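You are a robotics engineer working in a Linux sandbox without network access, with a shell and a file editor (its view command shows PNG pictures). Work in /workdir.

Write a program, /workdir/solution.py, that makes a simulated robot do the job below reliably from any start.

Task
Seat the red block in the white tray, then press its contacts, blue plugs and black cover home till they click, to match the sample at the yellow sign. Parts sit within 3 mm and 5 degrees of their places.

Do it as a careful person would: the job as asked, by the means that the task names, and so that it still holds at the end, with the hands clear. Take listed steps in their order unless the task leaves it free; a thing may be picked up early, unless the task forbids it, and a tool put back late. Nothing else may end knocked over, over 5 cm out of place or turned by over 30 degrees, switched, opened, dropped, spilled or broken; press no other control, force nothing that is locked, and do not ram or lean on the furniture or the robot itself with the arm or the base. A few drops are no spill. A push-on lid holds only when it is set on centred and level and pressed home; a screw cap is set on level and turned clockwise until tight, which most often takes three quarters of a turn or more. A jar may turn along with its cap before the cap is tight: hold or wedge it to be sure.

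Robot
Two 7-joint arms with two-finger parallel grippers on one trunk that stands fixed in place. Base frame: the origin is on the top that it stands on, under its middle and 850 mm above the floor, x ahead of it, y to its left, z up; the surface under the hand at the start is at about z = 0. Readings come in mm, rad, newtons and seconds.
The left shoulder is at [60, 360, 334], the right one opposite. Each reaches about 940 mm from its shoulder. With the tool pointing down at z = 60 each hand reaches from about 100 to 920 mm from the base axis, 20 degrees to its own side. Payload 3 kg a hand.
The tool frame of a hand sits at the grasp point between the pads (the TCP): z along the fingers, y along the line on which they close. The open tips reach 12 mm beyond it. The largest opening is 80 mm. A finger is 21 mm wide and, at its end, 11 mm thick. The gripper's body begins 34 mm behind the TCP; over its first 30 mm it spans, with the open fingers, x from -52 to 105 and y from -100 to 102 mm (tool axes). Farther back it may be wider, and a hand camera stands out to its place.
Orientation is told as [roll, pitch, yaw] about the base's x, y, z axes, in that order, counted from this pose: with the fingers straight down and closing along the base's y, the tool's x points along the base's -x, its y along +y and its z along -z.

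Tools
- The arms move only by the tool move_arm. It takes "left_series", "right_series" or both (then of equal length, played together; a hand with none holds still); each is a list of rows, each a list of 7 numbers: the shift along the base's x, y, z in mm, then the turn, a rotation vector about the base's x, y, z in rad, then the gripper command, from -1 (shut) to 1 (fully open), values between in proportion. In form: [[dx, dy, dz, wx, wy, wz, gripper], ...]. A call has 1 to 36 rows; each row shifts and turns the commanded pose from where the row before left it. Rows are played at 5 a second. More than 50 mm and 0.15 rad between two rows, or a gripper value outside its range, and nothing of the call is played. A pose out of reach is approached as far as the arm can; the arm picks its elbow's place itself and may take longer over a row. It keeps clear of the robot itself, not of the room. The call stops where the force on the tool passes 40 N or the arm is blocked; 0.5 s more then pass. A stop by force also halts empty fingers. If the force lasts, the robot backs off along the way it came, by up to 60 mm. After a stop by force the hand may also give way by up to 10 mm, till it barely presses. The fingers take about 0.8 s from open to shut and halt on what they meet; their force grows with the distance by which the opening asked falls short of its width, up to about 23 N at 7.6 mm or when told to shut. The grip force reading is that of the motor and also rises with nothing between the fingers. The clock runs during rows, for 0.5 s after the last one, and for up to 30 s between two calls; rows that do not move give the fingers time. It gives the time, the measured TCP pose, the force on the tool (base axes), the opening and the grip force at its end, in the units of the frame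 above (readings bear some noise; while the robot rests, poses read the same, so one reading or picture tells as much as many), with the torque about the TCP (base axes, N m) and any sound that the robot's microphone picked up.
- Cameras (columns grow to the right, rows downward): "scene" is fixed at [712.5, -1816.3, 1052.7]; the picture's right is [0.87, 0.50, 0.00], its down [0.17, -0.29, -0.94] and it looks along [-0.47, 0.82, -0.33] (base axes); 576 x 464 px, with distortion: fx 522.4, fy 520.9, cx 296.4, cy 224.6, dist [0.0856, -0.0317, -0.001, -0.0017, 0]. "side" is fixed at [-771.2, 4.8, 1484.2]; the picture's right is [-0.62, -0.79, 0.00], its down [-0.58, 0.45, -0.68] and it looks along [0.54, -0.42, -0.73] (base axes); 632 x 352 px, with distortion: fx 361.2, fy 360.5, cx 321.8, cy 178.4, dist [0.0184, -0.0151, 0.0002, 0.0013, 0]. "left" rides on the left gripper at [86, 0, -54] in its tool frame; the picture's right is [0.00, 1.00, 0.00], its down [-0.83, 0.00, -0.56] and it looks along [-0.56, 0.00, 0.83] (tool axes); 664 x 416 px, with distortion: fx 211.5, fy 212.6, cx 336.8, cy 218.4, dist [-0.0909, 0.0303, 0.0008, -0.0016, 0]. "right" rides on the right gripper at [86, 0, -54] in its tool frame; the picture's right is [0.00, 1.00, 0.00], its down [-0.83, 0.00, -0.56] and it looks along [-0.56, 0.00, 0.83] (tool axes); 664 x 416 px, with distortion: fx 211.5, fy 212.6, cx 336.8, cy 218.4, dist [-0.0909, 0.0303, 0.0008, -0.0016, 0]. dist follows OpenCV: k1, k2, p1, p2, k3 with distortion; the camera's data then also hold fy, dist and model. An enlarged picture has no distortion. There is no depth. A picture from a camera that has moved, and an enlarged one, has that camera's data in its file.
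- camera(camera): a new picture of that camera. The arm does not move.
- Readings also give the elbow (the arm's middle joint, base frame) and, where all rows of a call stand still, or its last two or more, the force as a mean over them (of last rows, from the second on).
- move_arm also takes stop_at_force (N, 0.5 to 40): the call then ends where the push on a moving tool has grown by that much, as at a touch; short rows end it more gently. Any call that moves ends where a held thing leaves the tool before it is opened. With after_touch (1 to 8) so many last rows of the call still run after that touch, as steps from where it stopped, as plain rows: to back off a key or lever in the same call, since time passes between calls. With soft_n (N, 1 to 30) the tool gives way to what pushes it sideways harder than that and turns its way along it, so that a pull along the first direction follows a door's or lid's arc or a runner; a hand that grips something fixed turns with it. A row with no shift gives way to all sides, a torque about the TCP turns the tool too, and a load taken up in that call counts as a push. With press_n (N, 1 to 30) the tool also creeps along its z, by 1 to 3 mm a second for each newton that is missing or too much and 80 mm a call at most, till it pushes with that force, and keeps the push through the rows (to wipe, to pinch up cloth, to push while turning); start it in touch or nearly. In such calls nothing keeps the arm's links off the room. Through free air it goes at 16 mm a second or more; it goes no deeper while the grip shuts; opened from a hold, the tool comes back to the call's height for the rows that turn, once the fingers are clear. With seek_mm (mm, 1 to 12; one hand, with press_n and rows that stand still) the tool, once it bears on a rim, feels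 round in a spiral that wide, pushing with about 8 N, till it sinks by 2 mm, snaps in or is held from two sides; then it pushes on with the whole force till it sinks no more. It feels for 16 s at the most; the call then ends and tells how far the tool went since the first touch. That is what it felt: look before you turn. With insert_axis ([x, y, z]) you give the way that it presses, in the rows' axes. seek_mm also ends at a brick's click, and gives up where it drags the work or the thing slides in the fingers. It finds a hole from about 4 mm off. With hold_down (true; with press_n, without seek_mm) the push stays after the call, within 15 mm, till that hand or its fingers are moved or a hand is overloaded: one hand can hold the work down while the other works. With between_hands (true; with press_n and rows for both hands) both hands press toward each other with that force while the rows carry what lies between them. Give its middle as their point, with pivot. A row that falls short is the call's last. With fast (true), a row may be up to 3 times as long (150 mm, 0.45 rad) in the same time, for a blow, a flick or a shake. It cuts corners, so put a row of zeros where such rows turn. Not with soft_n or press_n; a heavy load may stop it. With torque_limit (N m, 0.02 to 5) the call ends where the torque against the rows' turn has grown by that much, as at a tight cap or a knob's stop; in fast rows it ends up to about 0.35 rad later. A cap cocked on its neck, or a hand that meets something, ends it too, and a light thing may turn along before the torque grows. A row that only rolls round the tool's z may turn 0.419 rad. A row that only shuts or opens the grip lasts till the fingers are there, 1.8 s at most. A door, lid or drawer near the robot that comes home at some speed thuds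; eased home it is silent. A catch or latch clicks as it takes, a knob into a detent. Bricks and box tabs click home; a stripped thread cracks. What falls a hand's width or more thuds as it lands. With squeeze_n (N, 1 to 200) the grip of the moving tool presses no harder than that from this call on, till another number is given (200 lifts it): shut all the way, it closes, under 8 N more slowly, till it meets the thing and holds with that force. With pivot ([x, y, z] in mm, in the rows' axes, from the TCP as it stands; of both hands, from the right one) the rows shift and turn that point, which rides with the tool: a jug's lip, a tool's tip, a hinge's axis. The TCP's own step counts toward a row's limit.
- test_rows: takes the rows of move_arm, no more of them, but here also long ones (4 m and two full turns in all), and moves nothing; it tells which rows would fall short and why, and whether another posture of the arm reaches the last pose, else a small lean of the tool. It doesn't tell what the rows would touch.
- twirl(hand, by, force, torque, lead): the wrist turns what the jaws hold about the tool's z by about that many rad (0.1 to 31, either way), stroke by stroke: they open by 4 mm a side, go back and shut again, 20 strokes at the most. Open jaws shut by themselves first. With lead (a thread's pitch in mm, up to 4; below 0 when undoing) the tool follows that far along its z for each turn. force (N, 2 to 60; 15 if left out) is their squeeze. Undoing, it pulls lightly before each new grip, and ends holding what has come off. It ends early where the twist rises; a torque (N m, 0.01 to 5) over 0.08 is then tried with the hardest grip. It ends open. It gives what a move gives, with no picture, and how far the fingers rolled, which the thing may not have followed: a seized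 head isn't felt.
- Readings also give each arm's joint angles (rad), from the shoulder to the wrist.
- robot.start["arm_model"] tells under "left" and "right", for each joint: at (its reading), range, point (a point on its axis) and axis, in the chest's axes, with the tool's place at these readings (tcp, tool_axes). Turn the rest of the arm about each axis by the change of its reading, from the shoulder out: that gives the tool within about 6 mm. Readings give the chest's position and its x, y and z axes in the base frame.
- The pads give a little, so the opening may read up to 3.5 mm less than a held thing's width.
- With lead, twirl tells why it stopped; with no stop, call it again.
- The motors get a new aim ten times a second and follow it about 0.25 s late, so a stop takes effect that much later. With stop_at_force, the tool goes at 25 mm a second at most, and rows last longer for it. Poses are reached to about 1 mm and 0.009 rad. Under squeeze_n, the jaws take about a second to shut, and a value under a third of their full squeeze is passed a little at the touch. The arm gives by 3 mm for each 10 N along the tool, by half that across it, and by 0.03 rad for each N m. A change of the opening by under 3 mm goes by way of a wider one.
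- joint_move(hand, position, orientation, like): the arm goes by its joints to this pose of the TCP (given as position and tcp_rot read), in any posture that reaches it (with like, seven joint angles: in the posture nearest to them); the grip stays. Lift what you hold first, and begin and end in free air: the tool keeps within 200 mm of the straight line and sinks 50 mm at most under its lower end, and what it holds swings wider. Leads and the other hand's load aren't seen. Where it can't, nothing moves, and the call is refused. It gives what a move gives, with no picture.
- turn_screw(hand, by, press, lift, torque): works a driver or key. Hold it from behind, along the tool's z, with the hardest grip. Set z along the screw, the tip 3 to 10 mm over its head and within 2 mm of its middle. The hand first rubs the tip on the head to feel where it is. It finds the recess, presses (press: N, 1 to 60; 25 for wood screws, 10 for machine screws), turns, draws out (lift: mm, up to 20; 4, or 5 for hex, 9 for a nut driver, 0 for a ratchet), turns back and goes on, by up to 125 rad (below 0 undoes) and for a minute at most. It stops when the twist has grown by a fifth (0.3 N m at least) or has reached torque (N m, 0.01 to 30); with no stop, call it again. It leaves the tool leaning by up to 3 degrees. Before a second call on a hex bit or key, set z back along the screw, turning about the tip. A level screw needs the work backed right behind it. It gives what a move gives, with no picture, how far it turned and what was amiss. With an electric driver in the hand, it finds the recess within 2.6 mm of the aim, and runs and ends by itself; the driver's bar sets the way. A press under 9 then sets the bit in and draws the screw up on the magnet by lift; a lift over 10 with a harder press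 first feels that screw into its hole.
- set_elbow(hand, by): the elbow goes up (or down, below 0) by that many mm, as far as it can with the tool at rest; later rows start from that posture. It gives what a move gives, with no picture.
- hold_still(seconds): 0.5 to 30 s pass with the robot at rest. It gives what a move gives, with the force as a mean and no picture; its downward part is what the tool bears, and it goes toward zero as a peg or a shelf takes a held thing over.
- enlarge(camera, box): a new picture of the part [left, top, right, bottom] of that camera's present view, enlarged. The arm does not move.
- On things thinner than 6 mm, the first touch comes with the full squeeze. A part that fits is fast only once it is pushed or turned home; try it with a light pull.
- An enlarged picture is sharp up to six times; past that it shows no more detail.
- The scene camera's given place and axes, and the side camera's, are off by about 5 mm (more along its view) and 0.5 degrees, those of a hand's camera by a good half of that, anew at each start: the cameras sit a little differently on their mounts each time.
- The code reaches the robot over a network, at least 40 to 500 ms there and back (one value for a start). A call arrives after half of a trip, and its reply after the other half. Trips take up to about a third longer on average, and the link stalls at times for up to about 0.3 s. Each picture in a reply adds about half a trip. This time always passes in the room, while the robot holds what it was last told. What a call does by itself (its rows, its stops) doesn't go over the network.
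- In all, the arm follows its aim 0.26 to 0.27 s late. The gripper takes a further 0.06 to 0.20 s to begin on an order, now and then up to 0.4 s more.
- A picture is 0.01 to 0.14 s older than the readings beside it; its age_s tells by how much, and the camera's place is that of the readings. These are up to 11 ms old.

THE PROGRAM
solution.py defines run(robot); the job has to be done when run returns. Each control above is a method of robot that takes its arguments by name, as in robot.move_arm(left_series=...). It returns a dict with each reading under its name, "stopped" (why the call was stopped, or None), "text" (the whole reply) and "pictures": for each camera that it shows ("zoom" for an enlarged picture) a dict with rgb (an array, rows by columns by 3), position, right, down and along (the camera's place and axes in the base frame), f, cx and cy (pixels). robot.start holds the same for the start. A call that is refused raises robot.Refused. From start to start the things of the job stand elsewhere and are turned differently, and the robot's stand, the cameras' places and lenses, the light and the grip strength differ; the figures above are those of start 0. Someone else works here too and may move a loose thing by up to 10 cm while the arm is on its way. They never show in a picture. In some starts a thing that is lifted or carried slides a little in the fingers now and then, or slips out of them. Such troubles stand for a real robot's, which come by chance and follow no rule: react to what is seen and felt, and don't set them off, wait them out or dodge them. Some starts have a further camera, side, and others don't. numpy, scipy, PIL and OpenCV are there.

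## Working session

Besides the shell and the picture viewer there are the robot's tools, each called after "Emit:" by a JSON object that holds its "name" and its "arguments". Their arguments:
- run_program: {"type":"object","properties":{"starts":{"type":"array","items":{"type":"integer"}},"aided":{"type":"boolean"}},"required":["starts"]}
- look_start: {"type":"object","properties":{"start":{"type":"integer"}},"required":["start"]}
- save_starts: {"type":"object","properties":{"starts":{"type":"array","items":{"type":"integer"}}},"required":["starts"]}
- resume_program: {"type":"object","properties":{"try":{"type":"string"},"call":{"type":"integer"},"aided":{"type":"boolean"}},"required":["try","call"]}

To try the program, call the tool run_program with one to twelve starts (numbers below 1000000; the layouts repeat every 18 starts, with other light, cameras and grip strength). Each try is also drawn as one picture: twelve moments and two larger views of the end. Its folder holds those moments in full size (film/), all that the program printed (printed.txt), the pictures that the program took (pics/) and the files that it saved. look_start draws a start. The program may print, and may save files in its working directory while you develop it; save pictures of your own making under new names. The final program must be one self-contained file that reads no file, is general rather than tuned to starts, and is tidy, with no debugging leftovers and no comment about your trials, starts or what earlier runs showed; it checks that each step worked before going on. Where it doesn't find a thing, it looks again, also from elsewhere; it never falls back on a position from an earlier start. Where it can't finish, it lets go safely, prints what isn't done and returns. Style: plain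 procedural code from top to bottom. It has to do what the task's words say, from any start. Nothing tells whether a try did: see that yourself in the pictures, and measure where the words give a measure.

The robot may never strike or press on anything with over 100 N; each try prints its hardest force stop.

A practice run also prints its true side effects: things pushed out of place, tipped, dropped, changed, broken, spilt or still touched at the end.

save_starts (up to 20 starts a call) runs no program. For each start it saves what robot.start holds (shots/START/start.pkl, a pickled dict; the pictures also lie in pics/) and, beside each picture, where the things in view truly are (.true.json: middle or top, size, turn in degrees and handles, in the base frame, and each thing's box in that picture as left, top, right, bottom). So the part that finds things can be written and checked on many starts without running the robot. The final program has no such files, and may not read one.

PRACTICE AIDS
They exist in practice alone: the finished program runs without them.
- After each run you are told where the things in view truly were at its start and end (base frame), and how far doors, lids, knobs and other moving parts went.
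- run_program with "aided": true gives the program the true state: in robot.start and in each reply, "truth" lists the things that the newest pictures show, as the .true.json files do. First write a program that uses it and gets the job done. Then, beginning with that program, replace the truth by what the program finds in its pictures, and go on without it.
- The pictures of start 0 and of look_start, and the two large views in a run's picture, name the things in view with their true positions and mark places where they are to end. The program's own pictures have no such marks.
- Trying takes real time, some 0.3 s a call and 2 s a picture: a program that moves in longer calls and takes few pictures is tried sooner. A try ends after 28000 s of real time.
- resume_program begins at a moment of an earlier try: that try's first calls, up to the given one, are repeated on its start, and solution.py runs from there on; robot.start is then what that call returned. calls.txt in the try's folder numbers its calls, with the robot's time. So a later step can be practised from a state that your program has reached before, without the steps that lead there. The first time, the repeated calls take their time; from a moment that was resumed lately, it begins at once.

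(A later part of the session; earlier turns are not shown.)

```bash
cd /workdir && cat src/a_head.py src/b_vision.py
```

```text
"""Assemble the connector: block into the tray, then contacts, plugs and cover, as in the sample.

Units are mm and degrees. A pose is a pair (position, rotation matrix). A box is a pair
(pose, half sizes). Things are found by matching their edges in the hand cameras' pictures.
"""
import heapq
import itertools
from types import SimpleNamespace

import cv2
import numpy as np
from scipy import fft, ndimage
from scipy.optimize import least_squares
from scipy.spatial.transform import Rotation

EX, EY, EZ = np.eye(3)
ORIGIN = (np.zeros(3), np.eye(3))
TABLE = ((np.array([0.0, 0.0, -25.0]), np.eye(3)), np.array([2000.0, 2000.0, 25.0]))
CLUTTER = ((np.array([0.0, 0.0, 19.0]), np.eye(3)), TABLE[1])
BOX_SIGNS = np.array([[x, y, z] for x in (-1, 1) for y in (-1, 1) for z in (-1, 1)])
BOX_EDGES = [(a, a | bit) for a in range(8) for bit in (1, 2, 4) if not a & bit]
TOOL_DOWN = np.diag([-1.0, 1.0, -1.0])
SHOULDER = {"left": np.array([60.0, 360.0, 334.0]), "right": np.array([60.0, -360.0, 334.0])}
EASY_YAW = {"left": -45.0, "right": 45.0}
OTHER = {"left": "right", "right": "left"}
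REST = {"left": (350.0, 580.0, 400.0), "right": (350.0, -580.0, 400.0)}
MEETING = (460.0, 0.0, 230.0)
HOVER_HEIGHT = 62.0
SURE = 0.33

# The parts, each in its own frame: origin under its middle, yellow key dot towards -x, -y.
SIZE = {"tray": (140, 84, 24), "sample": (140, 84, 24), "block": (104, 50, 24),
        "cover": (111, 50, 20), "rack": (256, 30, 20)}
HOLES = np.array([[x, y, 24.0] for y in (-12.5, 12.5) for x in (-37.5, -12.5, 12.5, 37.5)])
TRAY_MARKS = np.array([[-58, -32, 24.0], [-61, 33, 24.15], [61, 33, 24.15], [61, -33, 24.15]])
KEY_DOT = {"tray": TRAY_MARKS[0], "sample": TRAY_MARKS[0], "block": np.array([-45.6, -17.0, 24.0])}
RACK_HOLES = np.array([[x, 0, 4.0] for x in range(-112, 113, 32)])
POCKET_FLOOR = 15.0
COVER_SEAT = 30.0
TIP_RADIUS, SHANK, SHANK_RADIUS, COLLAR_TOP, COLLAR_RADIUS = 2.5, 16.0, 3.4, 18.6, 5.9
PIN_LENGTH = {"silver": 42.0, "gold": 42.0, "blue": 38.0}
PIN_RADIUS = {"silver": 4.0, "gold": 3.0, "blue": 4.0}
FINGERTIPS_AT = {"block": 10.5, "cover": 5.0, "silver": 22.0, "gold": 22.0, "blue": 21.5}


# ---------------------------------------------------------------- geometry

def unit(v):
    return v / np.maximum(np.linalg.norm(v, axis=-1, keepdims=True), 1e-9)


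def turn(yaw, pitch=0.0):
    return Rotation.from_euler("ZY", [yaw, pitch], degrees=True).as_matrix()


def heading(v):
    return np.degrees(np.arctan2(v[1], v[0]))


def wrap(angle):
    return (angle + 180.0) % 360.0 - 180.0


def angle_between(a, b):
    return np.degrees(np.arccos(np.clip(unit(a) @ unit(b), -1, 1)))


def swing(a, b):
    """The smallest rotation that takes the direction a to b."""
    return Rotation.from_rotvec(unit(np.cross(a, b)) * angle_between(a, b), degrees=True).as_matrix()


def flat_pose(x, y, z, yaw):
    return np.array([x, y, z], float), turn(yaw)


def place(pose, points):
    return np.asarray(points, float) @ pose[1].T + pose[0]


def local(pose, points):
    return (np.asarray(points, float) - pose[0]) @ pose[1]


def compose(a, b):
    return place(a, b[0]), a[1] @ b[1]


def inverse(pose):
    return -pose[0] @ pose[1], pose[1].T


def shifted(pose, by):
    return pose[0] + by, pose[1]


def blend(a, b, share):
    by = Rotation.from_matrix(b[1] @ a[1].T).as_rotvec()
    return a[0] + share * (b[0] - a[0]), Rotation.from_rotvec(share * by).as_matrix() @ a[1]


def tilt(pose):
    return angle_between(pose[1][:, 2], EZ)


def box(pose, low, high):
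    low, high = np.array(low, float), np.array(high, float)
    return (place(pose, (low + high) / 2), pose[1]), (high - low) / 2


def corners(body, margin=0.0):
    return place(body[0], BOX_SIGNS * (body[1] + margin))


def distance_to(bodies, points):
    """The distance of each point from the nearest box, below zero inside one."""
    nearest = np.full(np.shape(points)[:-1], np.inf)
    for pose, half in bodies:
        out = np.abs(local(pose, points)) - half
        gap = np.linalg.norm(np.maximum(out, 0), axis=-1) + np.minimum(out.max(-1), 0)
        nearest = np.minimum(nearest, gap)
    return nearest


def blocked(bodies, eye, points):
    """Tells for each point whether a box lies between it and the eye."""
    hit = np.zeros(points.shape[:-1], bool)
    for pose, half in bodies:
        start, way = local(pose, eye), (points - eye) @ pose[1] + 1e-9
        a, b = (-half - start) / way, (half - start) / way
        enter, leave = np.minimum(a, b).max(-1), np.maximum(a, b).min(-1)
        hit |= (enter < leave) & (enter < 1) & (leave > 0)
    return hit


def finger_boxes(tool, opening):
    bodies = []
    for side in (-1, 1):
        for inner, outer, front, back in ((0, 11.5, 12, -9), (6, 18, -9, -16), (6, 26, -16, -36)):
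            y = sorted([side * (opening / 2 + inner), side * (opening / 2 + outer)])
            bodies.append(box(tool, (-10.5, y[0], back), (10.5, y[1], front)))
    return bodies


def palm_boxes(tool):
    return [box(tool, (low, -side, back), (high, side, front)) for low, high, side, back, front in (
        (-32, 32, 104, -104, -34), (-44, 52, 42, -104, -38), (-54, 108, 24, -104, -42),
        (-50, 50, 50, -200, -102), (-75, 0, 75, -145, -104))]


def trunk_boxes():
    return [box(ORIGIN, (-60, -60, 0), (60, 60, 330))] + [
        box((SHOULDER[hand] * [1, 1, 0], np.eye(3)), (-150, -75, 0), (72, 75, 140)) for hand in SHOULDER]


def thing_boxes(name, pose):
    if name in PIN_LENGTH:
        top = PIN_LENGTH[name]
        return [box(pose, (-r, -r, low), (r, r, high)) for r, low, high in (
            (3.0, 0, SHANK), (5.2, SHANK, COLLAR_TOP), (0.87 * PIN_RADIUS[name], COLLAR_TOP, top - 2), (1.5, top - 2, top))]
    x, y, z = SIZE[name]
    bodies = [box(pose, (-x / 2, -y / 2, 0), (x / 2, y / 2, z))]
    if name == "sample":
        bodies += [box(pose, (-56, -25, 0), (56, 25, 50)), box(pose, (-42, -17, 0), (42, 17, 65)),
                   box(pose, (-67, 42, 0), (67, 46, 125))]
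    return bodies


def boxes_of(things):
    return [body for name, pose in things for body in thing_boxes(name, pose)]


def edge_points(bodies, spacing):
    points = []
    for body in bodies:
        ends = corners(body)
        for a, b in BOX_EDGES:
            points.append(np.linspace(ends[a], ends[b], 2 + int(np.linalg.norm(ends[b] - ends[a]) / spacing)))
    return np.concatenate(points)


def shape_of(bodies, spacing):
    return bodies, edge_points(bodies, spacing)


def gap(shape, pose, obstacles):
    """The least distance between the obstacles and a shape that is given in the frame of this pose."""
    bodies, points = shape[0], place(pose, shape[1])
    low, high = points.min(0) - 40, points.max(0) + 40
    near = [b for b in obstacles if (np.abs(b[0][0] - (low + high) / 2) < (high - low) / 2 + np.abs(b[0][1]) @ b[1]).all()]
    if not near:
        return 40.0
    tips = local(pose, np.concatenate([corners(b) for b in near]))
    return min(40.0, distance_to(near, points).min(), distance_to(bodies, tips).min())
# ---------------------------------------------------------------- pictures

def project(pic, points):
    q = local(pic["pose"], points)
    return q[..., :2] / np.maximum(q[..., 2:], 1.0) * pic["f"] + pic["centre"]


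def sample(image, uv):
    flat = uv.reshape(-1, 2).astype(np.float32)
    padded = np.zeros((len(flat) // 1024 + 1, 1024, 2), np.float32)
    padded.reshape(-1, 2)[:len(flat)] = flat
    values = cv2.remap(image, padded, None, cv2.INTER_LINEAR, borderMode=cv2.BORDER_REPLICATE)
    return values.reshape(-1, image.shape[2])[:len(flat)].reshape(uv.shape[:-1] + image.shape[2:])


def in_view(pic, points, screens=()):
    uv = project(pic, points)
    inside = ((uv > 2) & (uv < np.array(pic["rgb"].shape[1::-1]) - 3)).all(-1)
    return inside & ~blocked(pic["screens"] + pic["load"] + list(screens), pic["pose"][0], points)


def colours(pics, points, screens=()):
    """The colours at these points, from all pictures that show them."""
    found = [sample(p["rgb"], project(p, points))[in_view(p, points, screens)] for p in pics]
    return np.concatenate(found)


def hue(rgb, name):
    r, g, b = np.moveaxis(rgb, -1, 0)
    lead = {"red": r - 2 * g + b - np.abs(g - b), "gold": np.minimum(r, 1.5 * g) - b, "blue": b - (r + g) / 2}[name]
    return lead / (rgb.max(-1) + 20.0)


def hue_at(pics, points, name, screens=()):
    rgb = colours(pics, points, screens)
    return float(np.median(hue(rgb, name))) if len(rgb) else 0.0


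def edge_field(rgb, blur):
    """For each pixel, the strength and doubled direction of its edge (two numbers), and whether it counts."""
    smooth = cv2.GaussianBlur(np.log(rgb + 25.0), (0, 0), blur)
    gx, gy = (cv2.Sobel(smooth, cv2.CV_32F, a, 1 - a, scale=blur / 8) for a in (1, 0))
    xx, yy, xy = (gx * gx).mean(-1), (gy * gy).mean(-1), (gx * gy).mean(-1)
    floor = max(0.018 ** 2, 8 * float(np.median(xx + yy)))
    return np.dstack([(xx - yy) / (xx + yy + floor), 2 * xy / (xx + yy + floor), np.ones_like(xx)])


def support(pic, edges, screens=()):
    """How much of these edges the picture shows, and how much of them it could show."""
    points, tangents, weights = edges
    normal = unit((np.cross(tangents, points - pic["pose"][0]) @ pic["pose"][1])[..., :2])
    field = sample(pic["edges"], project(pic, points))
    match = field[..., 0] * (normal[..., 0] ** 2 - normal[..., 1] ** 2) + field[..., 1] * 2 * normal.prod(-1)
    weights = weights * in_view(pic, points, screens)
    return (match * weights).sum(-1), (field[..., 2] * weights).sum(-1)


def quality(pics, model, pose, screens=()):
    shown, total = np.sum([support(p, model(pose, p["pose"][0]), screens) for p in pics], axis=0)
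    return shown / (total + 5.0)


def fit(pics, model, pose, spread, reaches, screens=()):
    """Moves a pose till the model's edges lie on those in the pictures.

    spread: how far it may be off along and about its own axes; reaches: the search width per round.
    """
    first = pose
    prior = np.diag(1 / np.r_[spread[:3], np.radians(spread[3:])] ** 2)
    for reach in reaches:
        rows, offsets, trust = [], [], []
        for pic in pics:
            eye = pic["pose"][0]
            points, tangents, weights = model(pose, eye)
            keep = (weights > 0) & in_view(pic, points, screens)
            if not keep.any():
                continue
            points, tangents, weights = points[keep], tangents[keep], weights[keep]
            pixel = np.linalg.norm(pose[0] - eye) / pic["f"]
            width = max(reach, 1.5 * pixel)
            steps = np.arange(-np.ceil(2 * width / pixel) - 2, np.ceil(2 * width / pixel) + 3) * pixel / 2
            normal = unit(np.cross(tangents, points - eye))
            line = points[:, None] + steps[:, None] * normal[:, None]
            profile = sum(sample(pic["rgb"], project(pic, line + k * pixel * tangents[:, None])) for k in (-1, 0, 1))
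            slope = ndimage.gaussian_filter1d(np.log(profile / 3 + 25.0), 1.6, axis=1, order=1, mode="nearest")
            slope = np.linalg.norm(slope, axis=-1)
            peak = (slope[:, 1:-1] >= slope[:, :-2]) & (slope[:, 1:-1] > slope[:, 2:])
            best = 1 + (np.sqrt(slope[:, 1:-1]) * peak * np.exp(-(steps[1:-1] / width) ** 2)).argmax(1)
            before, at, after = (slope[np.arange(len(best)), best + k] for k in (-1, 0, 1))
            offsets.append(steps[best] + np.clip((after - before) / (2 * at - before - after + 1e-9), -1, 1) * pixel / 4)
            trust.append(weights * peak.any(1) * at ** 2 / (at ** 2 + 0.015 ** 2) / (0.3 ** 2 + pixel ** 2))
            rows.append(np.hstack([normal @ pose[1], np.cross(points - pose[0], normal) @ pose[1]]))
        if not rows:
            break
        rows, offsets, trust = np.vstack(rows), np.concatenate(offsets), np.concatenate(trust)
        gone = np.r_[local(first, pose[0]), Rotation.from_matrix(first[1].T @ pose[1]).as_rotvec()]
        step = np.zeros(6)
        for scale in (1.0, 0.5, 0.3, 0.3):
            weight = trust / (1 + ((offsets - rows @ step) / (scale * reach)) ** 2)
            step = np.linalg.solve((rows.T * weight) @ rows + prior, (rows.T * weight) @ offsets - prior @ gone)
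        pose = compose(pose, (step[:3], Rotation.from_rotvec(step[3:]).as_matrix()))
    return pose


# ---------------------------------------------------------------- edge models

def polyline(vertices, z, weight=1.0):
    rows = []
    for a, b in zip(np.array(vertices[:-1], float), np.array(vertices[1:], float)):
        length = np.linalg.norm(b - a)
        for t in np.linspace(3, length - 3, int(length / 2.5)):
            rows.append([*(a + t * unit(b - a)), z, *unit(b - a), 0, weight])
    return rows


def rectangle(x, y, z, weight=1.0, key=0.0):
    return polyline([(-x + key, -y), (x, -y), (x, y), (-x, y), (-x, -y + key)] + [(-x + key, -y)] * (key > 0), z, weight)


def rings(centres, radius, z, weight=1.0):
    angles = np.linspace(0, 2 * np.pi, 16, endpoint=False)
    return [[c[0] + radius * np.cos(a), c[1] + radius * np.sin(a), z, -np.sin(a), np.cos(a), 0, weight]
            for c in centres for a in angles]


EDGES = {
    "tray": rectangle(70, 42, 23.5, 0.5) + rectangle(52.5, 25.5, 23, 1.0, 9.0) + rings([KEY_DOT["tray"]], 4.5, 24, 2.0),
    "sample": rectangle(55.3, 24.8, 49.8) + rings(HOLES, 5.0, 50, 0.5) + rings([KEY_DOT["tray"]], 4.5, 24, 2.0)
    + polyline([(-70, 42), (-70, -42), (70, -42), (70, 42)], 23.5, 0.5),
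    "block": rectangle(51.7, 24.7, 23.6, 0.5, 9.0) + rings(HOLES, 5.0, 24) + rings(HOLES, 3.7, 22.7, 0.5)
    + rings([KEY_DOT["block"]], 1.8, 24),
    "cover": rectangle(55.3, 24.8, 19.8) + rings(HOLES, 5.0, 20),
    "rack": rectangle(127.7, 14.7, 19.7, 0.5) + rings(RACK_HOLES, 4.2, 20),
}


def model_of(name):
    """A function that gives the edges of a thing at a pose, as seen from an eye."""
    if name in PIN_LENGTH:
        return lambda pose, eye: pin_outline(name, pose[0], pose[1][:, 2], eye)
    table = np.array(EDGES[name])
    return lambda pose, eye: (place(pose, table[:, :3]), table[:, 3:6] @ pose[1].T, table[:, 6])


def pin_outline(kind, foot, axis, eye):
    """The edges of pins as seen from the eye; foot and axis may hold many pins at once."""
    radius, length = PIN_RADIUS[kind], PIN_LENGTH[kind]
    foot, axis = foot[..., None, :], axis[..., None, :]
    sight = unit(eye - foot - 22 * axis)
    cos = (sight * axis).sum(-1)
    sin = np.sqrt(np.maximum(1 - cos ** 2, 1e-4))
    side = unit(np.cross(axis, sight) + 1e-6)
    near, up = np.cross(side, axis), np.cross(sight, side)
    pieces = []
    for r, heights, beyond in ((radius, np.linspace(COLLAR_TOP + 2, length - radius, 5), -cos),
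                               (SHANK_RADIUS, np.array([3.0, 6.0, 13.0]), cos)):
        h, s = np.tile(heights, 2), np.repeat([-1.0, 1.0], len(heights))
        clear = np.abs(h - (SHANK + COLLAR_TOP) / 2) * sin > 5 * beyond + 1.5 * sin
        pieces.append((foot + h[:, None] * axis + r * s[:, None] * side, axis, 1.5 * sin * clear))
    a = np.radians(np.arange(-75, 76, 25))[:, None]
    pieces.append((foot + (length - radius) * axis + radius * (np.cos(a) * up + np.sin(a) * side),
                   np.cos(a) * side - np.sin(a) * up, 0.8 * (cos > -0.6)))
    a = np.radians(np.arange(15, 360, 30))[:, None]
    front, wide = np.cos(a[:, 0]) > 0, np.abs(np.sin(a[:, 0])) > 0.8
    for h, r, shown in ((COLLAR_TOP, COLLAR_RADIUS, front | wide & (cos > 0) | ~wide & (sin < 0.15)),
                        (SHANK, COLLAR_RADIUS, front & (sin > 0.4) | wide & (cos < 0)),
                        (0.3, TIP_RADIUS, 0.8 * (front & (sin > 0.35)))):
        tangent = np.cos(a) * side - np.sin(a) * near
        seen_length = np.linalg.norm(np.cross(tangent, sight), axis=-1)
        pieces.append((foot + h * axis + r * (np.cos(a) * near + np.sin(a) * side), tangent, shown * seen_length))
    return (np.concatenate([p for p, _, _ in pieces], -2),
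            np.concatenate([np.broadcast_to(t, p.shape) for p, t, _ in pieces], -2),
            np.concatenate([np.broadcast_to(w, p.shape[:-1]) for p, _, w in pieces], -1))


# ---------------------------------------------------------------- finding things

def ground_grid(centre, half, step, z):
    x, y = np.meshgrid(*(centre[k] + np.arange(-half, half + step / 2, step) for k in (0, 1)))
    return np.dstack([x, y, np.full_like(x, z)])


def peaks(score, count, apart):
    top = (score == ndimage.maximum_filter(score, apart)) & (score > 0)
    order = np.argsort(-score[top])[:count]
    return [tuple(index) for index in np.argwhere(top)[order]]


def part_guesses(pics, name, ground, half, count):
    """The likeliest poses of a part that lies on this plane, as (score, pose), from its top edges in a plan view."""
    table = np.array(EDGES[name])
    table = table[table[:, 2] > table[:, 2].max() - 1.2]
    plan = ground_grid((0, 0), half, 1.0, table[:, 2].max())
    grid, field, views = place(ground, plan), 0, 0
    for pic in pics:
        seen = in_view(pic, grid[::4, ::4]).repeat(4, 0).repeat(4, 1)[:len(grid), :len(grid)]
        edges = edge_field(sample(pic["rgb"], project(pic, grid)), 1.0)
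        field, views = field + (edges[..., 0] + 1j * edges[..., 1]) * seen, views + seen
    field = ndimage.gaussian_filter(field / np.maximum(views, 1), 1.2)[::2, ::2]
    size = fft.next_fast_len(len(field) + SIZE[name][0] // 4 + 8)
    spectrum = fft.fft2(field.astype(np.complex64), (size, size))
    best, best_yaw = np.zeros(field.shape), np.zeros(field.shape)
    for yaw in np.arange(0, 180, 360 / SIZE[name][0]):
        cell = np.round(table[:, :3] @ turn(yaw).T / 2).astype(int)
        tangent = table[:, 3:6] @ turn(yaw).T
        stamp = np.zeros((size, size), np.complex64)
        np.add.at(stamp, (cell[:, 1], cell[:, 0]), -table[:, 6] * (tangent[:, 0] + 1j * tangent[:, 1]) ** 2)
        score = fft.ifft2(spectrum * np.conj(fft.fft2(stamp))).real[:len(field), :len(field)]
        best_yaw[score > best] = yaw
        best = np.maximum(best, score)
    return [(best[i, j], compose(ground, flat_pose(*plan[2 * i, 2 * j, :2], 0, best_yaw[i, j])))
            for i, j in peaks(best, count, 9)]


def keyed(pics, name, pose):
    """Of a pose and its half turn, the one that has the yellow dot in its place, and how yellow that is."""
    ring = ground_grid(KEY_DOT[name], 1.0, 1.0, KEY_DOT[name][2]).reshape(-1, 3)
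    options = [(pose[0], pose[1] @ turn(a)) for a in (0, 180)]
    yellow = [hue_at(pics, place(p, ring), "gold") for p in options]
    return options[int(np.argmax(yellow))], max(yellow)


def looks_like(pics, name, pose, screens):
    """Whether the colours at this pose are those of the part."""
    top = place(pose, [[x, 0, 50 if name == "sample" else SIZE[name][2]] for x in (-45, -25, 0, 25, 45)])
    if (hue_at(pics, top, "red", screens) > 0.2) != (name == "block"):
        return False
    return name not in ("tray", "sample") or keyed(pics, name, pose)[1] > 0.15


def best_part(pics, name, guesses, spread, screens):
    """The pose that fits best after starting from these guesses, or None."""
    model, best, best_pose = model_of(name), 0.4, None
    for pose in guesses:
        pose = fit(pics, model, pose, spread, (3, 2, 1), screens)
        if name in KEY_DOT:
            pose = keyed(pics, name, pose)[0]
        pose = fit(pics, model, pose, spread, (1.5, 1, 0.7), screens)
        score = quality(pics, model, pose, screens)
        if score > best and looks_like(pics, name, pose, screens):
            best, best_pose = score, pose
    return best_pose


def find_part(pics, name, centre, half, taken=(), z=0.0, screens=()):
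    """The pose of a part that lies flat within this square and outside the taken boxes, or None."""
    guesses = [pose for _, pose in part_guesses(pics, name, flat_pose(*centre[:2], z, 0), half, 10)
               if distance_to(taken, pose[0] + 5 * EZ) > 0]
    return best_part(pics, name, guesses, (5, 5, 0.5, 0.01, 0.01, 5), screens)


def find_propped_part(pics, name, centre, sample_pose):
    """The pose of a part that lies on or leans against something near this place, or None."""
    normals = [EZ] + [turn(a, lean) @ EZ for lean, step in ((15, 60), (30, 30), (45, 30)) for a in range(0, 360, step)]
    guesses = []
    for pic in pics[:2]:
        found = [guess for normal in normals for z in range(14, 90, 12) for guess in part_guesses(
            [pic], name, ([*centre[:2], z] - SIZE[name][2] * normal, swing(EZ, normal)), 100, 2)]
        found = [guess for guess in found if np.linalg.norm((guess[1][0] - sample_pose[0])[:2]) > 45]
        for _, pose in sorted(found, key=lambda guess: -guess[0])[:8]:
            pose = fit([pic], model_of(name), pose, (5, 5, 10, 10, 10, 5), (3, 2, 1.5, 1))
            sight = unit(pose[0] - pic["pose"][0])
            guesses.append(max((shifted(pose, d * sight) for d in np.arange(-12, 13, 1.5)),
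                               key=lambda option: quality(pics, model_of(name), option)))
    return best_part(pics, name, guesses, (5, 5, 5, 8, 8, 5), ())
```

```bash
cd /workdir && cat src/c_pins.py src/d_motion.py
```

```text
def pin_kind(pics, pose, screens=()):
    points = place(pose, [[0, 0, h] for h in np.arange(20, 35, 2.0)])
    gold, blue = hue_at(pics, points, "gold", screens), hue_at(pics, points, "blue", screens)
    return "gold" if gold > 0.25 else "blue" if blue > 0.3 else "silver"


def middle(name, pose):
    return place(pose, [0, 0, (PIN_LENGTH[name] if name in PIN_LENGTH else SIZE[name][2]) / 2])


def without(pic, parts):
    """A copy of the picture in which the edges that belong to these parts are wiped out."""
    wipe = np.zeros(pic["rgb"].shape[:2], np.uint8)
    for name, pose in parts.items():
        width = int(2 + 3 * pic["f"] / np.linalg.norm(pose[0] - pic["pose"][0]))
        for body in thing_boxes(name, pose):
            if local(pic["pose"], corners(body))[:, 2].min() < 20:
                continue
            uv = project(pic, corners(body)).round().astype(int)
            for a, b in BOX_EDGES:
                cv2.line(wipe, uv[a].tolist(), uv[b].tolist(), 1, width)
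            if name != "rack":
                cv2.fillConvexPoly(wipe, cv2.convexHull(uv), 1)
        for uv in project(pic, model_of(name)(pose, None)[0]).clip(-999, 9999).round().astype(int):
            cv2.circle(wipe, uv.tolist(), width // 2 + 1, 1, -1)
    return dict(pic, edges=pic["edges"] * (1 - wipe)[..., None])


def edge_density(pics, grid, heights, taken):
    """For each place of the grid, how clearly all pictures show edges at these heights above it."""
    total, views = np.zeros(grid.shape[:2]), np.zeros(grid.shape[:2])
    for pic in pics:
        blur = 2.5 * pic["f"] / np.linalg.norm(pic["pose"][0] - grid.mean((0, 1)))
        strength = cv2.GaussianBlur(np.linalg.norm(pic["edges"][..., :2], axis=-1), (0, 0), blur)[..., None]
        seen = in_view(pic, grid[::3, ::3] + max(heights) * EZ, taken).repeat(3, 0).repeat(3, 1)[:len(grid), :len(grid)]
        total += seen * np.mean([np.log(sample(strength, project(pic, grid + h * EZ))[..., 0] + 0.05) for h in heights], 0)
        views += seen
    return np.exp((total - 1.0) / (views + 0.5)) * (views > 1) * (distance_to(taken, grid + 5 * EZ) > 1.5)


def pin_scores(pics, feet, axes):
    axes = np.broadcast_to(axes, feet.shape)
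    shown, total = np.sum([support(p, pin_outline("silver", feet, axes, p["pose"][0])) for p in pics], axis=0)
    return shown / (total + 5.0)


def standing_pins(pics, grid, taken, count):
    density = edge_density(pics, grid, (8.0, 17.0, 26.0, 36.0), taken)
    likely = density > np.sort(density.ravel())[-4000:][0]
    score = np.zeros(density.shape)
    score[likely] = pin_scores(pics, grid[likely], EZ)
    return [(grid[i, j], np.eye(3)) for i, j in peaks(score, count, 5)]


def raised_pin(pics, foot):
    """The best place near this one for a pin that stands in the rack or hangs by its collar on an edge."""
    feet = ground_grid(foot, 4.5, 1.5, foot[2]).reshape(-1, 3)
    return feet[np.argmax(pin_scores(pics, feet, EZ))], np.eye(3)


def lying_pin(pics, spot):
    axes = np.array([turn(a, 3.0) @ EX for a in range(0, 360, 10)])[:, None]
    along, across = (g.reshape(-1, 1) for g in np.meshgrid(np.arange(6, 37, 3.0), np.arange(-3, 3.1, 1.5)))
    feet = spot + 6.5 * EZ - along * axes * [1, 1, 0] + across * np.cross(EZ, axes)
    i, j = np.unravel_index(np.argmax(pin_scores(pics, feet, axes)), feet.shape[:2])
    return feet[i, j], swing(EZ, axes[i, 0])


def settle_pin(pics, pose, screens):
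    """The kind and pose of the pin that fits best near this pose."""
    spread = (3, 3, 3, 5, 5, 0.01) if tilt(pose) > 45 else (3, 3, 1, 4, 4, 0.01)
    for reaches in ((2.5, 1.5), (1, 0.7)):
        kind = pin_kind(pics, pose, screens)
        pose = fit(pics, model_of(kind), pose, spread, reaches, screens)
    return kind, pose


def find_pins(pics, centre, half, parts, count, guesses):
    """The pins within this square, as (kind, pose, quality), the surest first."""
    taken = boxes_of(parts.items()) + trunk_boxes()
    pics = [without(pic, parts) for pic in pics]
    strict = [dict(pic, edges=np.maximum(pic["edges"], np.float32([-1, -1, 1]))) for pic in pics]

    def judge(kind, pose, screens):
        if tilt(pose) < 45:
            return quality(pics, model_of(kind), pose, screens)
        free = distance_to(taken, place(pose, [[0, 0, 4], [0, 0, SHANK], [0, 0, 34]])).min() > 2.5
        return free * quality(strict, model_of(kind), pose, screens) - 0.06

    grid = ground_grid(centre, half, np.clip(half / 80, 1.2, 2.0), 0.0)
    poses = guesses + standing_pins(pics, grid, taken, count)
    feet = [pose[0] * [1, 1, 0] + (SIZE[name][2] - SHANK) * EZ for pose in poses for name in parts
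            if distance_to(thing_boxes(name, parts[name])[:1], pose[0] + 5 * EZ) < 10]
    if "rack" in parts:
        feet += [hole for hole in place(parts["rack"], RACK_HOLES) if np.abs(hole - centre)[:2].max() < half]
    poses += [raised_pin(pics, foot) for foot in feet]
    poses += [lying_pin(strict, grid[i, j]) for i, j in peaks(edge_density(pics, grid, (5.0,), taken), count // 2, 7)]
    pins, found = [], []
    for kind, pose in sorted((settle_pin(pics, pose, taken) for pose in poses), key=lambda pin: -judge(*pin, taken)):
        score, spot = judge(kind, pose, taken + found), middle(kind, pose)
        if score > 0.1 and distance_to(found, spot) > 3 and distance_to(trunk_boxes(), spot) > 45 and spot[0] > 60:
            pins.append((kind, pose, score))
            found += [(body[0], body[1] + 1.5) for body in thing_boxes(kind, pose)]
    return pins


# ---------------------------------------------------------------- moving

class Trouble(Exception):
    """A step did not work out."""


def note(cell, reply):
    cell.now.update({key: value for key, value in reply.items() if key != "pictures"})
    cell.clicks += reply["text"].count("snap")
    return reply


def tool_pose(cell, hand):
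    rotation = Rotation.from_euler("xyz", cell.now[hand + "_tcp_rot"]).as_matrix() @ TOOL_DOWN
    return np.array(cell.now[hand + "_position"], float), rotation


def tool_at(position, yaw, pitch=0.0):
    return np.array(position, float), turn(yaw, pitch) @ TOOL_DOWN


def at_height(pose, z):
    return shifted(pose, max(z - pose[0][2], 0.0) * EZ)


def to_polar(hand, pose):
    """A tool pose as seen from the shoulder: radius, bearing, height, lean (two numbers), twist of the wrist."""
    way = pose[0] - SHOULDER[hand]
    rotation = turn(-heading(way)) @ pose[1] @ TOOL_DOWN
    lean = swing(EZ, rotation[:, 2])
    twist = wrap(heading((lean.T @ rotation)[:, 0]) - EASY_YAW[hand])
    return np.array([np.hypot(*way[:2]), heading(way), way[2], *Rotation.from_matrix(lean).as_rotvec(degrees=True)[:2], twist])


def from_polar(hand, polar):
    radius, bearing, height, lean_x, lean_y, twist = polar
    lean = Rotation.from_rotvec([lean_x, lean_y, 0], degrees=True).as_matrix()
    return (SHOULDER[hand] + turn(bearing) @ [radius, 0, height],
            turn(bearing) @ lean @ turn(twist + EASY_YAW[hand]) @ TOOL_DOWN)


def strain(hand, pose):
    """How near a pose is to the limits of the elbow and the wrist; above 1 it is beyond them."""
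    _, bearing, _, lean_x, _, twist = polar = to_polar(hand, pose)
    inward = from_polar(hand, np.r_[polar[:5], -EASY_YAW[hand]])[1][:, 0]
    wrist = pose[0] - 210 * pose[1][:, 2] + 88 * inward
    stretch = np.linalg.norm(wrist - SHOULDER[hand])
    return max(abs(stretch - 450) / 245, (abs(twist) + 0.5 * abs(lean_x)) / 155)


def glide(hand, start, goal, step=44.0):
    """The poses after the start on the way to the goal, on an arc about the shoulder."""
    a, b = to_polar(hand, start), to_polar(hand, goal)
    by = b - a
    length = np.linalg.norm([by[0], np.radians(by[1]) * max(a[0], b[0]), by[2]])
    swept = np.hypot(by[1] + by[5], np.hypot(by[3], by[4]) + 0.5 * abs(by[1]) * (np.abs([a[3:5], b[3:5]]).max() > 5))
    count = int(np.ceil(max(length / step, swept / 7.5, 1e-3)))
    return [from_polar(hand, a + t * by) for t in np.linspace(0, 1, count + 1)[1:]]


def rows_for(cell, hand, poses):
    grip = cell.opening[hand] / 40.0 - 1.0
    return [[*map(float, b[0] - a[0]), *map(float, Rotation.from_matrix(b[1] @ a[1].T).as_rotvec()), float(grip)]
            for a, b in zip([cell.aimed[hand]] + poses, poses)]


def play(cell, hand, poses, **options):
    """Moves through these poses and tells whether the move was stopped.

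    The arm's play is mostly random, so the next move makes up for only a part of what this one missed.
    """
    rows = rows_for(cell, hand, poses)
    for first in range(0, len(rows), 36):
        stopped = note(cell, cell.robot.move_arm(**{hand + "_series": rows[first:first + 36]}, **options))["stopped"]
        if stopped:
            break
    tool = tool_pose(cell, hand)
    missed = stopped or "press_n" in options or np.linalg.norm(tool[0] - poses[-1][0]) > 4 or angle_between(tool[1][:, 0], poses[-1][1][:, 0]) > 2
    cell.aimed[hand] = tool if missed else blend(poses[-1], tool, 0.4)
    if hand in cell.load and cell.now[hand + "_width"] < cell.load[hand].width - 2.5:
        cell.lost = load_pose(cell, hand)[0]
        del cell.load[hand]
        raise Trouble("it slipped out of the fingers")
    return bool(stopped)


def move(cell, hand, goal, step=44.0, **options):
    return play(cell, hand, glide(hand, cell.aimed[hand], goal, step), **options)


def nudge(cell, hand, by, step=44.0, **options):
    return move(cell, hand, shifted(cell.aimed[hand], by), step, **options)


def set_fingers(cell, hand, opening):
    cell.opening[hand] = min(opening, 80.0)
    play(cell, hand, [cell.aimed[hand]])
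    return cell.now[hand + "_width"]


def load_pose(cell, hand):
    return compose(tool_pose(cell, hand), cell.load[hand].pose)


def obstacles(cell, but=None):
    things = list(cell.parts.items()) + [pin[:2] for pin in cell.pins if pin[2] > 0.15] + seated_pins(cell)
    return boxes_of([thing for thing in things if thing[1] is not but])


def seated_pins(cell):
    return [(kind, hole_pose(cell, hole, -SHANK)) for hole, kind in cell.seated.items()]


def hole_pose(cell, hole, height):
    return compose(cell.parts["block"], (HOLES[hole] + height * EZ, np.eye(3)))


def load_boxes(cell, hand, tool):
    return thing_boxes(cell.load[hand].name, compose(tool, cell.load[hand].pose)) if hand in cell.load else []


def hand_shape(cell, hand):
    bodies = finger_boxes(ORIGIN, max(cell.opening[hand], cell.now[hand + "_width"])) + palm_boxes(ORIGIN)
    load = load_boxes(cell, hand, ORIGIN)
    return shape_of(bodies + load + [(shifted(pose, 8 * EZ), half) for pose, half in load], 12.0)


def route(cell, hand, goal):
    """The lowest way up, across and down to the goal that keeps the hand and its load clear of all things."""
    start, shape = cell.aimed[hand], hand_shape(cell, hand)
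    things = obstacles(cell) + [CLUTTER]
    for z in np.arange(min(start[0][2], goal[0][2]), 450, 8.0):
        up, over = at_height(start, z), at_height(goal, z)
        if all(gap(shape, pose, things) > 12 for pose in [up] + glide(hand, up, over, 16.0)[::-1]):
            break
    poses = glide(hand, start, up) + [up] if up[0][2] > start[0][2] else []
    poses += glide(hand, up, over)
    return poses + [over] + glide(hand, over, goal) if over[0][2] > goal[0][2] else poses


def way_to(cell, hand, goal, then=()):
    """The route to the goal, or None unless it and the poses that are to follow are in reach."""
    if max(strain(hand, pose) for pose in (goal, *then)) > 1:
        return None
    poses = route(cell, hand, goal)
    trial = poses + [pose for a, b in zip((goal, *then), then) for pose in glide(hand, a, b)]
    rows = rows_for(cell, hand, trial[::-1][::len(trial) // 36 + 1][::-1])
    return None if "fall short" in cell.robot.test_rows(**{hand + "_series": rows})["text"] else poses


def raise_elbow(cell, hand):
    """Brings the elbow back up when it has swung out to one side."""
    side = unit(np.cross(EZ, tool_pose(cell, hand)[0] - SHOULDER[hand]))
    if abs((cell.now[hand + "_elbow"] - SHOULDER[hand]) @ side) > 150:
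        note(cell, cell.robot.set_elbow(hand=hand, by=150))


def travel(cell, hand, goal, then=()):
    """Goes to the goal if it can, and tells whether it did."""
    poses = way_to(cell, hand, goal, then)
    if poses is None:
        return False
    shape, things = hand_shape(cell, hand), obstacles(cell)
    tight = len(poses) > 1 and gap(shape, goal, things) < 10
    while tight and len(poses) > 1 and gap(shape, poses[-1], things) < 10:
        del poses[-1]
    if play(cell, hand, poses) or tight and move(cell, hand, goal, 8.0, stop_at_force=6.0):
        raise Trouble("the arm was stopped on its way")
    raise_elbow(cell, hand)
    return np.linalg.norm(tool_pose(cell, hand)[0] - goal[0]) < 15


def rest(cell, hand):
    goal = tool_at(REST[hand], heading(REST[hand] - SHOULDER[hand]) + EASY_YAW[hand])
    if np.linalg.norm(tool_pose(cell, hand)[0] - goal[0]) > 40:
        play(cell, hand, route(cell, hand, goal))


def ranked(cell, options, touching, room=0.8):
    """Of the options (cost, hand, tool pose, opening), those with room for the hand, the best first."""
    queue, fingers, palm = [], {}, shape_of(palm_boxes(ORIGIN), 8.0)
    for index, (cost, hand, pose, opening) in enumerate(options):
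        effort = max(strain(hand, pose), strain(hand, at_height(pose, 115.0)))
        turning = abs(to_polar(hand, pose)[5] - to_polar(hand, tool_pose(cell, hand))[5])
        if effort < 1:
            heapq.heappush(queue, (cost + 3 * effort ** 4 + turning / 120 + 3 * (hand != cell.hand), index, False))
    refused = []
    while queue:
        cost, index, measured = heapq.heappop(queue)
        _, hand, pose, opening = options[index]
        if not measured:
            if opening not in fingers:
                fingers[opening] = shape_of(finger_boxes(ORIGIN, opening), 4.0)
            tips, body = gap(fingers[opening], pose, obstacles(cell, touching)), gap(palm, pose, obstacles(cell) + [TABLE])
            if tips > room and body > 1.5 and place(pose, fingers[opening][1])[:, 2].min() > 0.5:
                heapq.heappush(queue, (cost + 0.6 * max(0, 8 - tips) + 0.3 * max(0, 14 - body), index, True))
        elif not any(other == hand and np.abs(pose[1] - rotation).max() < 0.19 for other, rotation in refused):
            yield hand, pose, opening
            refused.append((hand, pose[1]))
```

```bash
cd /workdir && cat src/e_look.py
```

```text
# ---------------------------------------------------------------- looking

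def camera_pose(picture):
    axes = np.stack([picture["right"], picture["down"], picture["along"]], axis=1)
    return np.array(picture["position"], float), Rotation.from_matrix(axes).as_matrix()


def note_mount(cell, hand, picture):
    """Adds a picture's pose to the running mean of where the camera sits on the tool."""
    cell.photos[hand] += 1
    mount = compose(inverse(tool_pose(cell, hand)), camera_pose(picture))
    cell.mount[hand] = blend(cell.mount.get(hand, mount), mount, 1 / cell.photos[hand])


def photograph(cell, hand, points):
    """An enlarged picture of the part of the hand camera's view that holds these points."""
    lens = cell.robot.start["pictures"][hand]
    rays = local(compose(tool_pose(cell, hand), cell.mount[hand]), points)
    rays = (rays[:, :2] / np.maximum(rays[:, 2:], 1.0)).clip(-1.5, 1.5)
    uv = rays * (1 + lens["dist"][0] * (rays ** 2).sum(1, keepdims=True).clip(0, 1)) * lens["f"] + [lens["cx"], lens["cy"]]
    size = np.array(lens["rgb"].shape[1::-1])
    low, high = np.clip(uv.min(0), 0, size - 40), np.clip(uv.max(0), 40, size)
    shot = cell.robot.enlarge(camera=hand, box=[int(round(v)) for v in (*low, *high)])["pictures"]["zoom"]
    note_mount(cell, hand, shot)
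    given, rgb = camera_pose(shot), shot["rgb"].astype(np.float32)
    tool = compose(given, inverse(cell.mount[hand]))
    screens = finger_boxes(tool, cell.now[hand + "_width"]) + palm_boxes(tool)[:1]
    sharpness = shot["f"] / np.linalg.norm(np.mean(points, axis=0) - given[0])
    return {"rgb": rgb, "edges": edge_field(rgb, max(1.1, 0.6 * sharpness)), "f": shot["f"],
            "centre": np.array([shot["cx"], shot["cy"]]), "given": given, "tool": tool, "screens": screens,
            "load": [(body[0], body[1] + 2.0) for body in load_boxes(cell, hand, tool)],
            "pose": compose(given, cell.correction.get(hand, ORIGIN))}


def around(pose, x, y, low, high):
    return corners(box(pose, (-x, -y, low), (x, y, high)))


def view_pose(cell, hand, target, yaw, pitch, distance):
    """The tool pose from which the camera has the target in the middle of its free view."""
    tool = tool_at(np.zeros(3), yaw, pitch)
    eye = compose(tool, cell.mount[hand])
    return shifted(tool, target - eye[0] - distance * unit(eye[1] @ [0, -0.25, 1]))


def look_from(cell, hand, poses, points, count):
    """Pictures of these points from the first few of the poses that are clear, in reach and well apart."""
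    pics = []
    for pose in poses:
        if len(pics) == count:
            break
        fresh = not near_any(place(pose, cell.mount[hand][0]), [pic["given"][0] for pic in pics], 85)
        if fresh and gap(hand_shape(cell, hand), pose, obstacles(cell)) > 20 and travel(cell, hand, pose):
            pics.append(photograph(cell, hand, points))
    return pics


def close_views(cell, hand, spot):
    """Tool poses from which the camera sees this spot from close by, the handiest first."""
    tool, parts, views = tool_pose(cell, hand), boxes_of(cell.parts.items()), []
    yaw = heading(spot - SHOULDER[hand]) + EASY_YAW[hand] + to_polar(hand, tool)[5]
    for twist, pitch, back, side in itertools.product(range(-135, 181, 45), (0, -20, 20), (90, 30, 140), (60, -60, 0, 130, -130)):
        eye = spot + turn(yaw + twist) @ [-back, side, 175.0]
        pose = tool_at(np.zeros(3), yaw + twist, pitch)
        pose = shifted(pose, eye - place(pose, cell.mount[hand][0]))
        x, y, z = local(compose(pose, cell.mount[hand]), spot)
        fingers = [(body[0], body[1] + 6) for body in finger_boxes(pose, cell.opening[hand])]
        if abs(x) < z and -0.6 * z < y < 0.4 * z and not blocked(parts + fingers, eye, spot):
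            turning = abs(to_polar(hand, pose)[5] - to_polar(hand, tool)[5])
            views.append((turning / 90 + abs(pitch) / 15 + abs(np.hypot(back, side) - 110) / 25
                          + 3 * strain(hand, pose) ** 4 + np.linalg.norm(pose[0] - tool[0]) / 1000, pose))
    return [pose for _, pose in sorted(views, key=lambda view: view[0]) if strain(hand, pose) < 0.97]


def inspect(cell, spot, points):
    """Two close pictures of these points, from different sides."""
    for hand in (cell.hand, OTHER[cell.hand]):
        use_hand(cell, hand)
        pics = look_from(cell, hand, close_views(cell, hand, spot), points, 2)
        if len(pics) == 2:
            return pics
    return []


def views_of(cell, hand, target, angles):
    easy = heading(target - SHOULDER[hand]) + EASY_YAW[hand]
    return [view_pose(cell, hand, target, easy + yaw, pitch, distance) for yaw, pitch, distance in angles]


def mark_position(pic, pose, mark):
    """Where the picture shows the tray's yellow dot (mark 0) or the recess of one of its screws."""
    radius, step = (4.5, 0.15) if mark == 0 else (1.4, 0.15)
    grid = place(pose, ground_grid(TRAY_MARKS[mark], 2 * radius + 2.4, step, TRAY_MARKS[mark][2]))
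    rgb = sample(pic["rgb"], project(pic, grid))
    signal = rgb[..., :2].mean(-1) - rgb[..., 2] if mark == 0 else -rgb.mean(-1)
    r = np.linalg.norm(ground_grid((0, 0), round(1.8 * radius / step) * step, step, 0.0), axis=-1)
    disc, near = np.clip((radius - r) / 0.5 + 0.5, 0, 1), r < 1.6 * radius
    score = cv2.matchTemplate(signal, ((disc - disc[near].mean()) * near).astype(np.float32), cv2.TM_CCORR)
    top = np.maximum(score - (score.max() - 0.1 * np.ptp(score)), 0)
    i, j = np.array(ndimage.center_of_mass(top)) + len(r) // 2
    return project(pic, sample(grid.astype(np.float32), np.array([j, i])))


def calibrate(cell, hand):
    """Finds how the hand's camera really sits on its mount, from the tray's marks seen from several sides."""
    centre = place(cell.parts["tray"], [0, 0, 24])
    angles = [(-100, 0, 200), (0, 30, 220), (100, 0, 190), (10, 0, 170), (-55, 10, 220), (55, 10, 220), (-20, 15, 260)]
    pics = look_from(cell, hand, views_of(cell, hand, centre, angles), around(cell.parts["tray"], 84, 56, 24, 24), 4)
    screens = boxes_of(seated_pins(cell) + [part for part in cell.parts.items() if part[0] == "block"])
    seen = []
    for pic in pics:
        tray = find_part([pic], "tray", centre, 90, screens=screens)
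        if tray is not None:
            tray = fit([pic], model_of("tray"), tray, (3, 3, 5, 1, 1, 2), (1.5, 1, 0.7), screens)
            shown = in_view(pic, place(tray, TRAY_MARKS), screens)
            seen += [(pic, mark, mark_position(pic, tray, mark)) for mark in np.flatnonzero(shown)]

    def unpack(x):
        return (x[:3], Rotation.from_rotvec(x[3:6] / 1000).as_matrix()), flat_pose(*x[6:8], 0, x[8])

    def misses(x):
        correction, tray = unpack(x)
        marks = place(tray, TRAY_MARKS)
        errors = [(project(dict(pic, pose=compose(pic["given"], correction)), marks[mark]) - uv)
                  * np.linalg.norm(marks[mark] - pic["given"][0]) / pic["f"] for pic, mark, uv in seen]
        return np.r_[np.ravel(errors), x[:3] / 30, x[3:6] / 50]

    x = np.r_[np.zeros(6), centre[:2], heading(cell.parts["tray"][1][:, 0])]
    for loss in ("soft_l1", "cauchy"):
        x = least_squares(misses, x, loss=loss, f_scale=0.2).x
    if (np.linalg.norm(misses(x)[:-6].reshape(-1, 2), axis=1) < 0.5).sum() < 10:
        raise Trouble("the tray's marks were not seen well enough to check the camera")
    cell.correction[hand], cell.parts["tray"] = unpack(x)


def use_hand(cell, hand):
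    rest(cell, OTHER[hand])
    cell.hand = hand
    if hand not in cell.correction:
        calibrate(cell, hand)


def note_part(cell, name, pose):
    cell.parts[name] = pose
    if name == "block" and cell.joined:
        cell.parts["tray"] = shifted(pose, -POCKET_FLOOR * EZ)


def find_parts(cell, pics, names, centre, half):
    for name in names:
        pair = ("tray", "block") if cell.joined and name == "block" else (name,)
        others = [part for part in cell.parts.items() if part[0] not in pair]
        pose = find_part(pics, name, centre, half, boxes_of(others), POCKET_FLOOR * (len(pair) - 1))
        if pose is not None:
            note_part(cell, name, pose)


def get_bearings(cell):
    """Finds the sample, the tray and the block from high above the table."""
    rest(cell, "left")
    wanted = ("sample", "tray", "block")
    for x, y, yaw in ((400, -50, 45), (400, 150, 45), (450, -300, 0), (550, -50, 20), (330, -100, 90)):
        spot = flat_pose(x, y, 0, yaw)
        for pic in look_from(cell, "right", [view_pose(cell, "right", spot[0], yaw, 14, 480)], around(spot, 260, 470, 0, 0), 1):
            find_parts(cell, [pic], wanted, spot[0], 430)
        if all(name in cell.parts for name in wanted):
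            cell.area = work_area(cell)
            return calibrate(cell, "right")
    raise Trouble("not found: " + ", ".join(name for name in wanted if name not in cell.parts))


def overlook(cell, area, half, height, count):
    """Pictures of a patch of the table from places round it; each call uses other places."""
    cell.surveys += 1
    hand, poses = cell.hand, []
    area = min((area, compose(area, flat_pose(0, 0, 0, 180))),
               key=lambda frame: abs(to_polar(hand, tool_at(frame[0], heading(frame[1][:, 0])))[5]))
    for angle in 47.0 * cell.surveys + np.array([0, 180, 90, 270, 45, 225, 135, 315]):
        offset = turn(angle) @ EX * [0.25, 0.45, 0] * height + height * EZ
        tool = tool_at(np.zeros(3), heading(area[1][:, 0]), 19 + np.degrees(np.arctan2(offset[0], height)))
        poses.append(shifted(tool, place(area, offset) - place(tool, cell.mount[hand][0])))
    pics = look_from(cell, hand, poses, around(area, *half, 0, 40), count)
    return pics if len(pics) > 1 else []


def note_pins(cell, pics, centre, half, count, least):
    """Replaces what is known of the loose pins in this square by what the pictures show."""
    known = [pose for kind, pose, _ in cell.pins if np.abs(middle(kind, pose) - centre)[:2].max() < half]
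    found = [(kind, pose, score) for kind, pose, score in find_pins(pics, centre, half, cell.parts, count, known)
             if score > (SURE if near_any(middle(kind, pose), cell.tried, 10) else least)]
    fresh = [middle(*pin[:2]) for pin in found]
    cell.pins = found + [pin for pin in cell.pins if np.abs(middle(*pin[:2]) - centre)[:2].max() > half - 12
                         and not near_any(middle(*pin[:2]), fresh, 10)]


def near_any(point, others, distance):
    return any(np.linalg.norm(point - other) < distance for other in others)


def work_area(cell):
    """A frame in the middle of the table's used part, with y along the row of parts and x away from the robot."""
    row = cell.parts["sample"][0] - cell.parts["block"][0]
    centre, across = cell.parts["block"][0] + 0.45 * row, unit(np.cross(row, EZ))
    across *= np.sign(across @ centre)
    return flat_pose(*(centre - 40 * across)[:2], 0, heading(across))


def missing_parts(cell):
    held = [load.name for load in cell.load.values()]
    return [name for name in ("block", "cover") if name not in cell.parts and name not in held]


def survey(cell):
    """Looks for the parts and pins anew, over the whole work area at once."""
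    use_hand(cell, "right")
    pics = overlook(cell, cell.area, (210, 330), 390, 4)
    if pics:
        held = [load.name for load in cell.load.values()] + ["sample"] + ["tray"] * cell.joined
        find_parts(cell, pics, [name for name in SIZE if name not in held], cell.area[0], 360)
        note_pins(cell, pics, cell.area[0], 290, 24, 0.1)


def search_patch(cell, spot):
    """Looks more closely round one spot, also for parts that do not lie flat."""
    pics = overlook(cell, (spot * [1, 1, 0], cell.area[1]), (130, 150), 290, 3)
    if pics:
        find_parts(cell, pics, missing_parts(cell), spot, 190)
        for name in missing_parts(cell):
            pose = find_propped_part(pics, name, spot, cell.parts["sample"])
            if pose is not None:
                cell.parts[name] = pose
        note_pins(cell, pics, spot, 135, 14, 0.15)


def search(cell, round_):
    """Looks where something was lost; else over the whole work area, at once or patch by patch in turn."""
    if cell.lost is not None:
        spot, cell.lost = cell.lost, None
        search_patch(cell, spot)
    elif round_ % 3 < 2:
        survey(cell)
    else:
        for x, y in ((-120, 230), (-120, 0), (-120, -230), (120, -230), (120, 0), (120, 230)):
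            search_patch(cell, place(cell.area, [x, y, 0]))


def read_sample(cell):
    """Notes the kind of pin in each hole of the sample."""
    pose = cell.parts["sample"]
    target, front = place(pose, [0, 0, 50]), heading(pose[1][:, 1])
    for hand in ("right", "left"):
        use_hand(cell, hand)
        poses = [view_pose(cell, hand, target, front + yaw, pitch, 220) for yaw, pitch in (
            (180, 34), (100, 0), (-100, 0), (60, 0), (-60, 0), (0, 0), (140, 20), (-140, 20))]
        pics = look_from(cell, hand, poses, around(pose, 78, 48, 24, 66), 2)
        pose = find_part(pics, "sample", target, 90) if pics else None
        if pose is not None:
            cell.parts["sample"] = pose
            sign = thing_boxes("sample", pose)[-1:]
            cell.pattern = [pin_kind(pics, compose(pose, (hole + 4.5 * EZ, np.eye(3))), sign) for hole in HOLES]
            return
        pose = cell.parts["sample"]
    raise Trouble("the sample could not be read")
```

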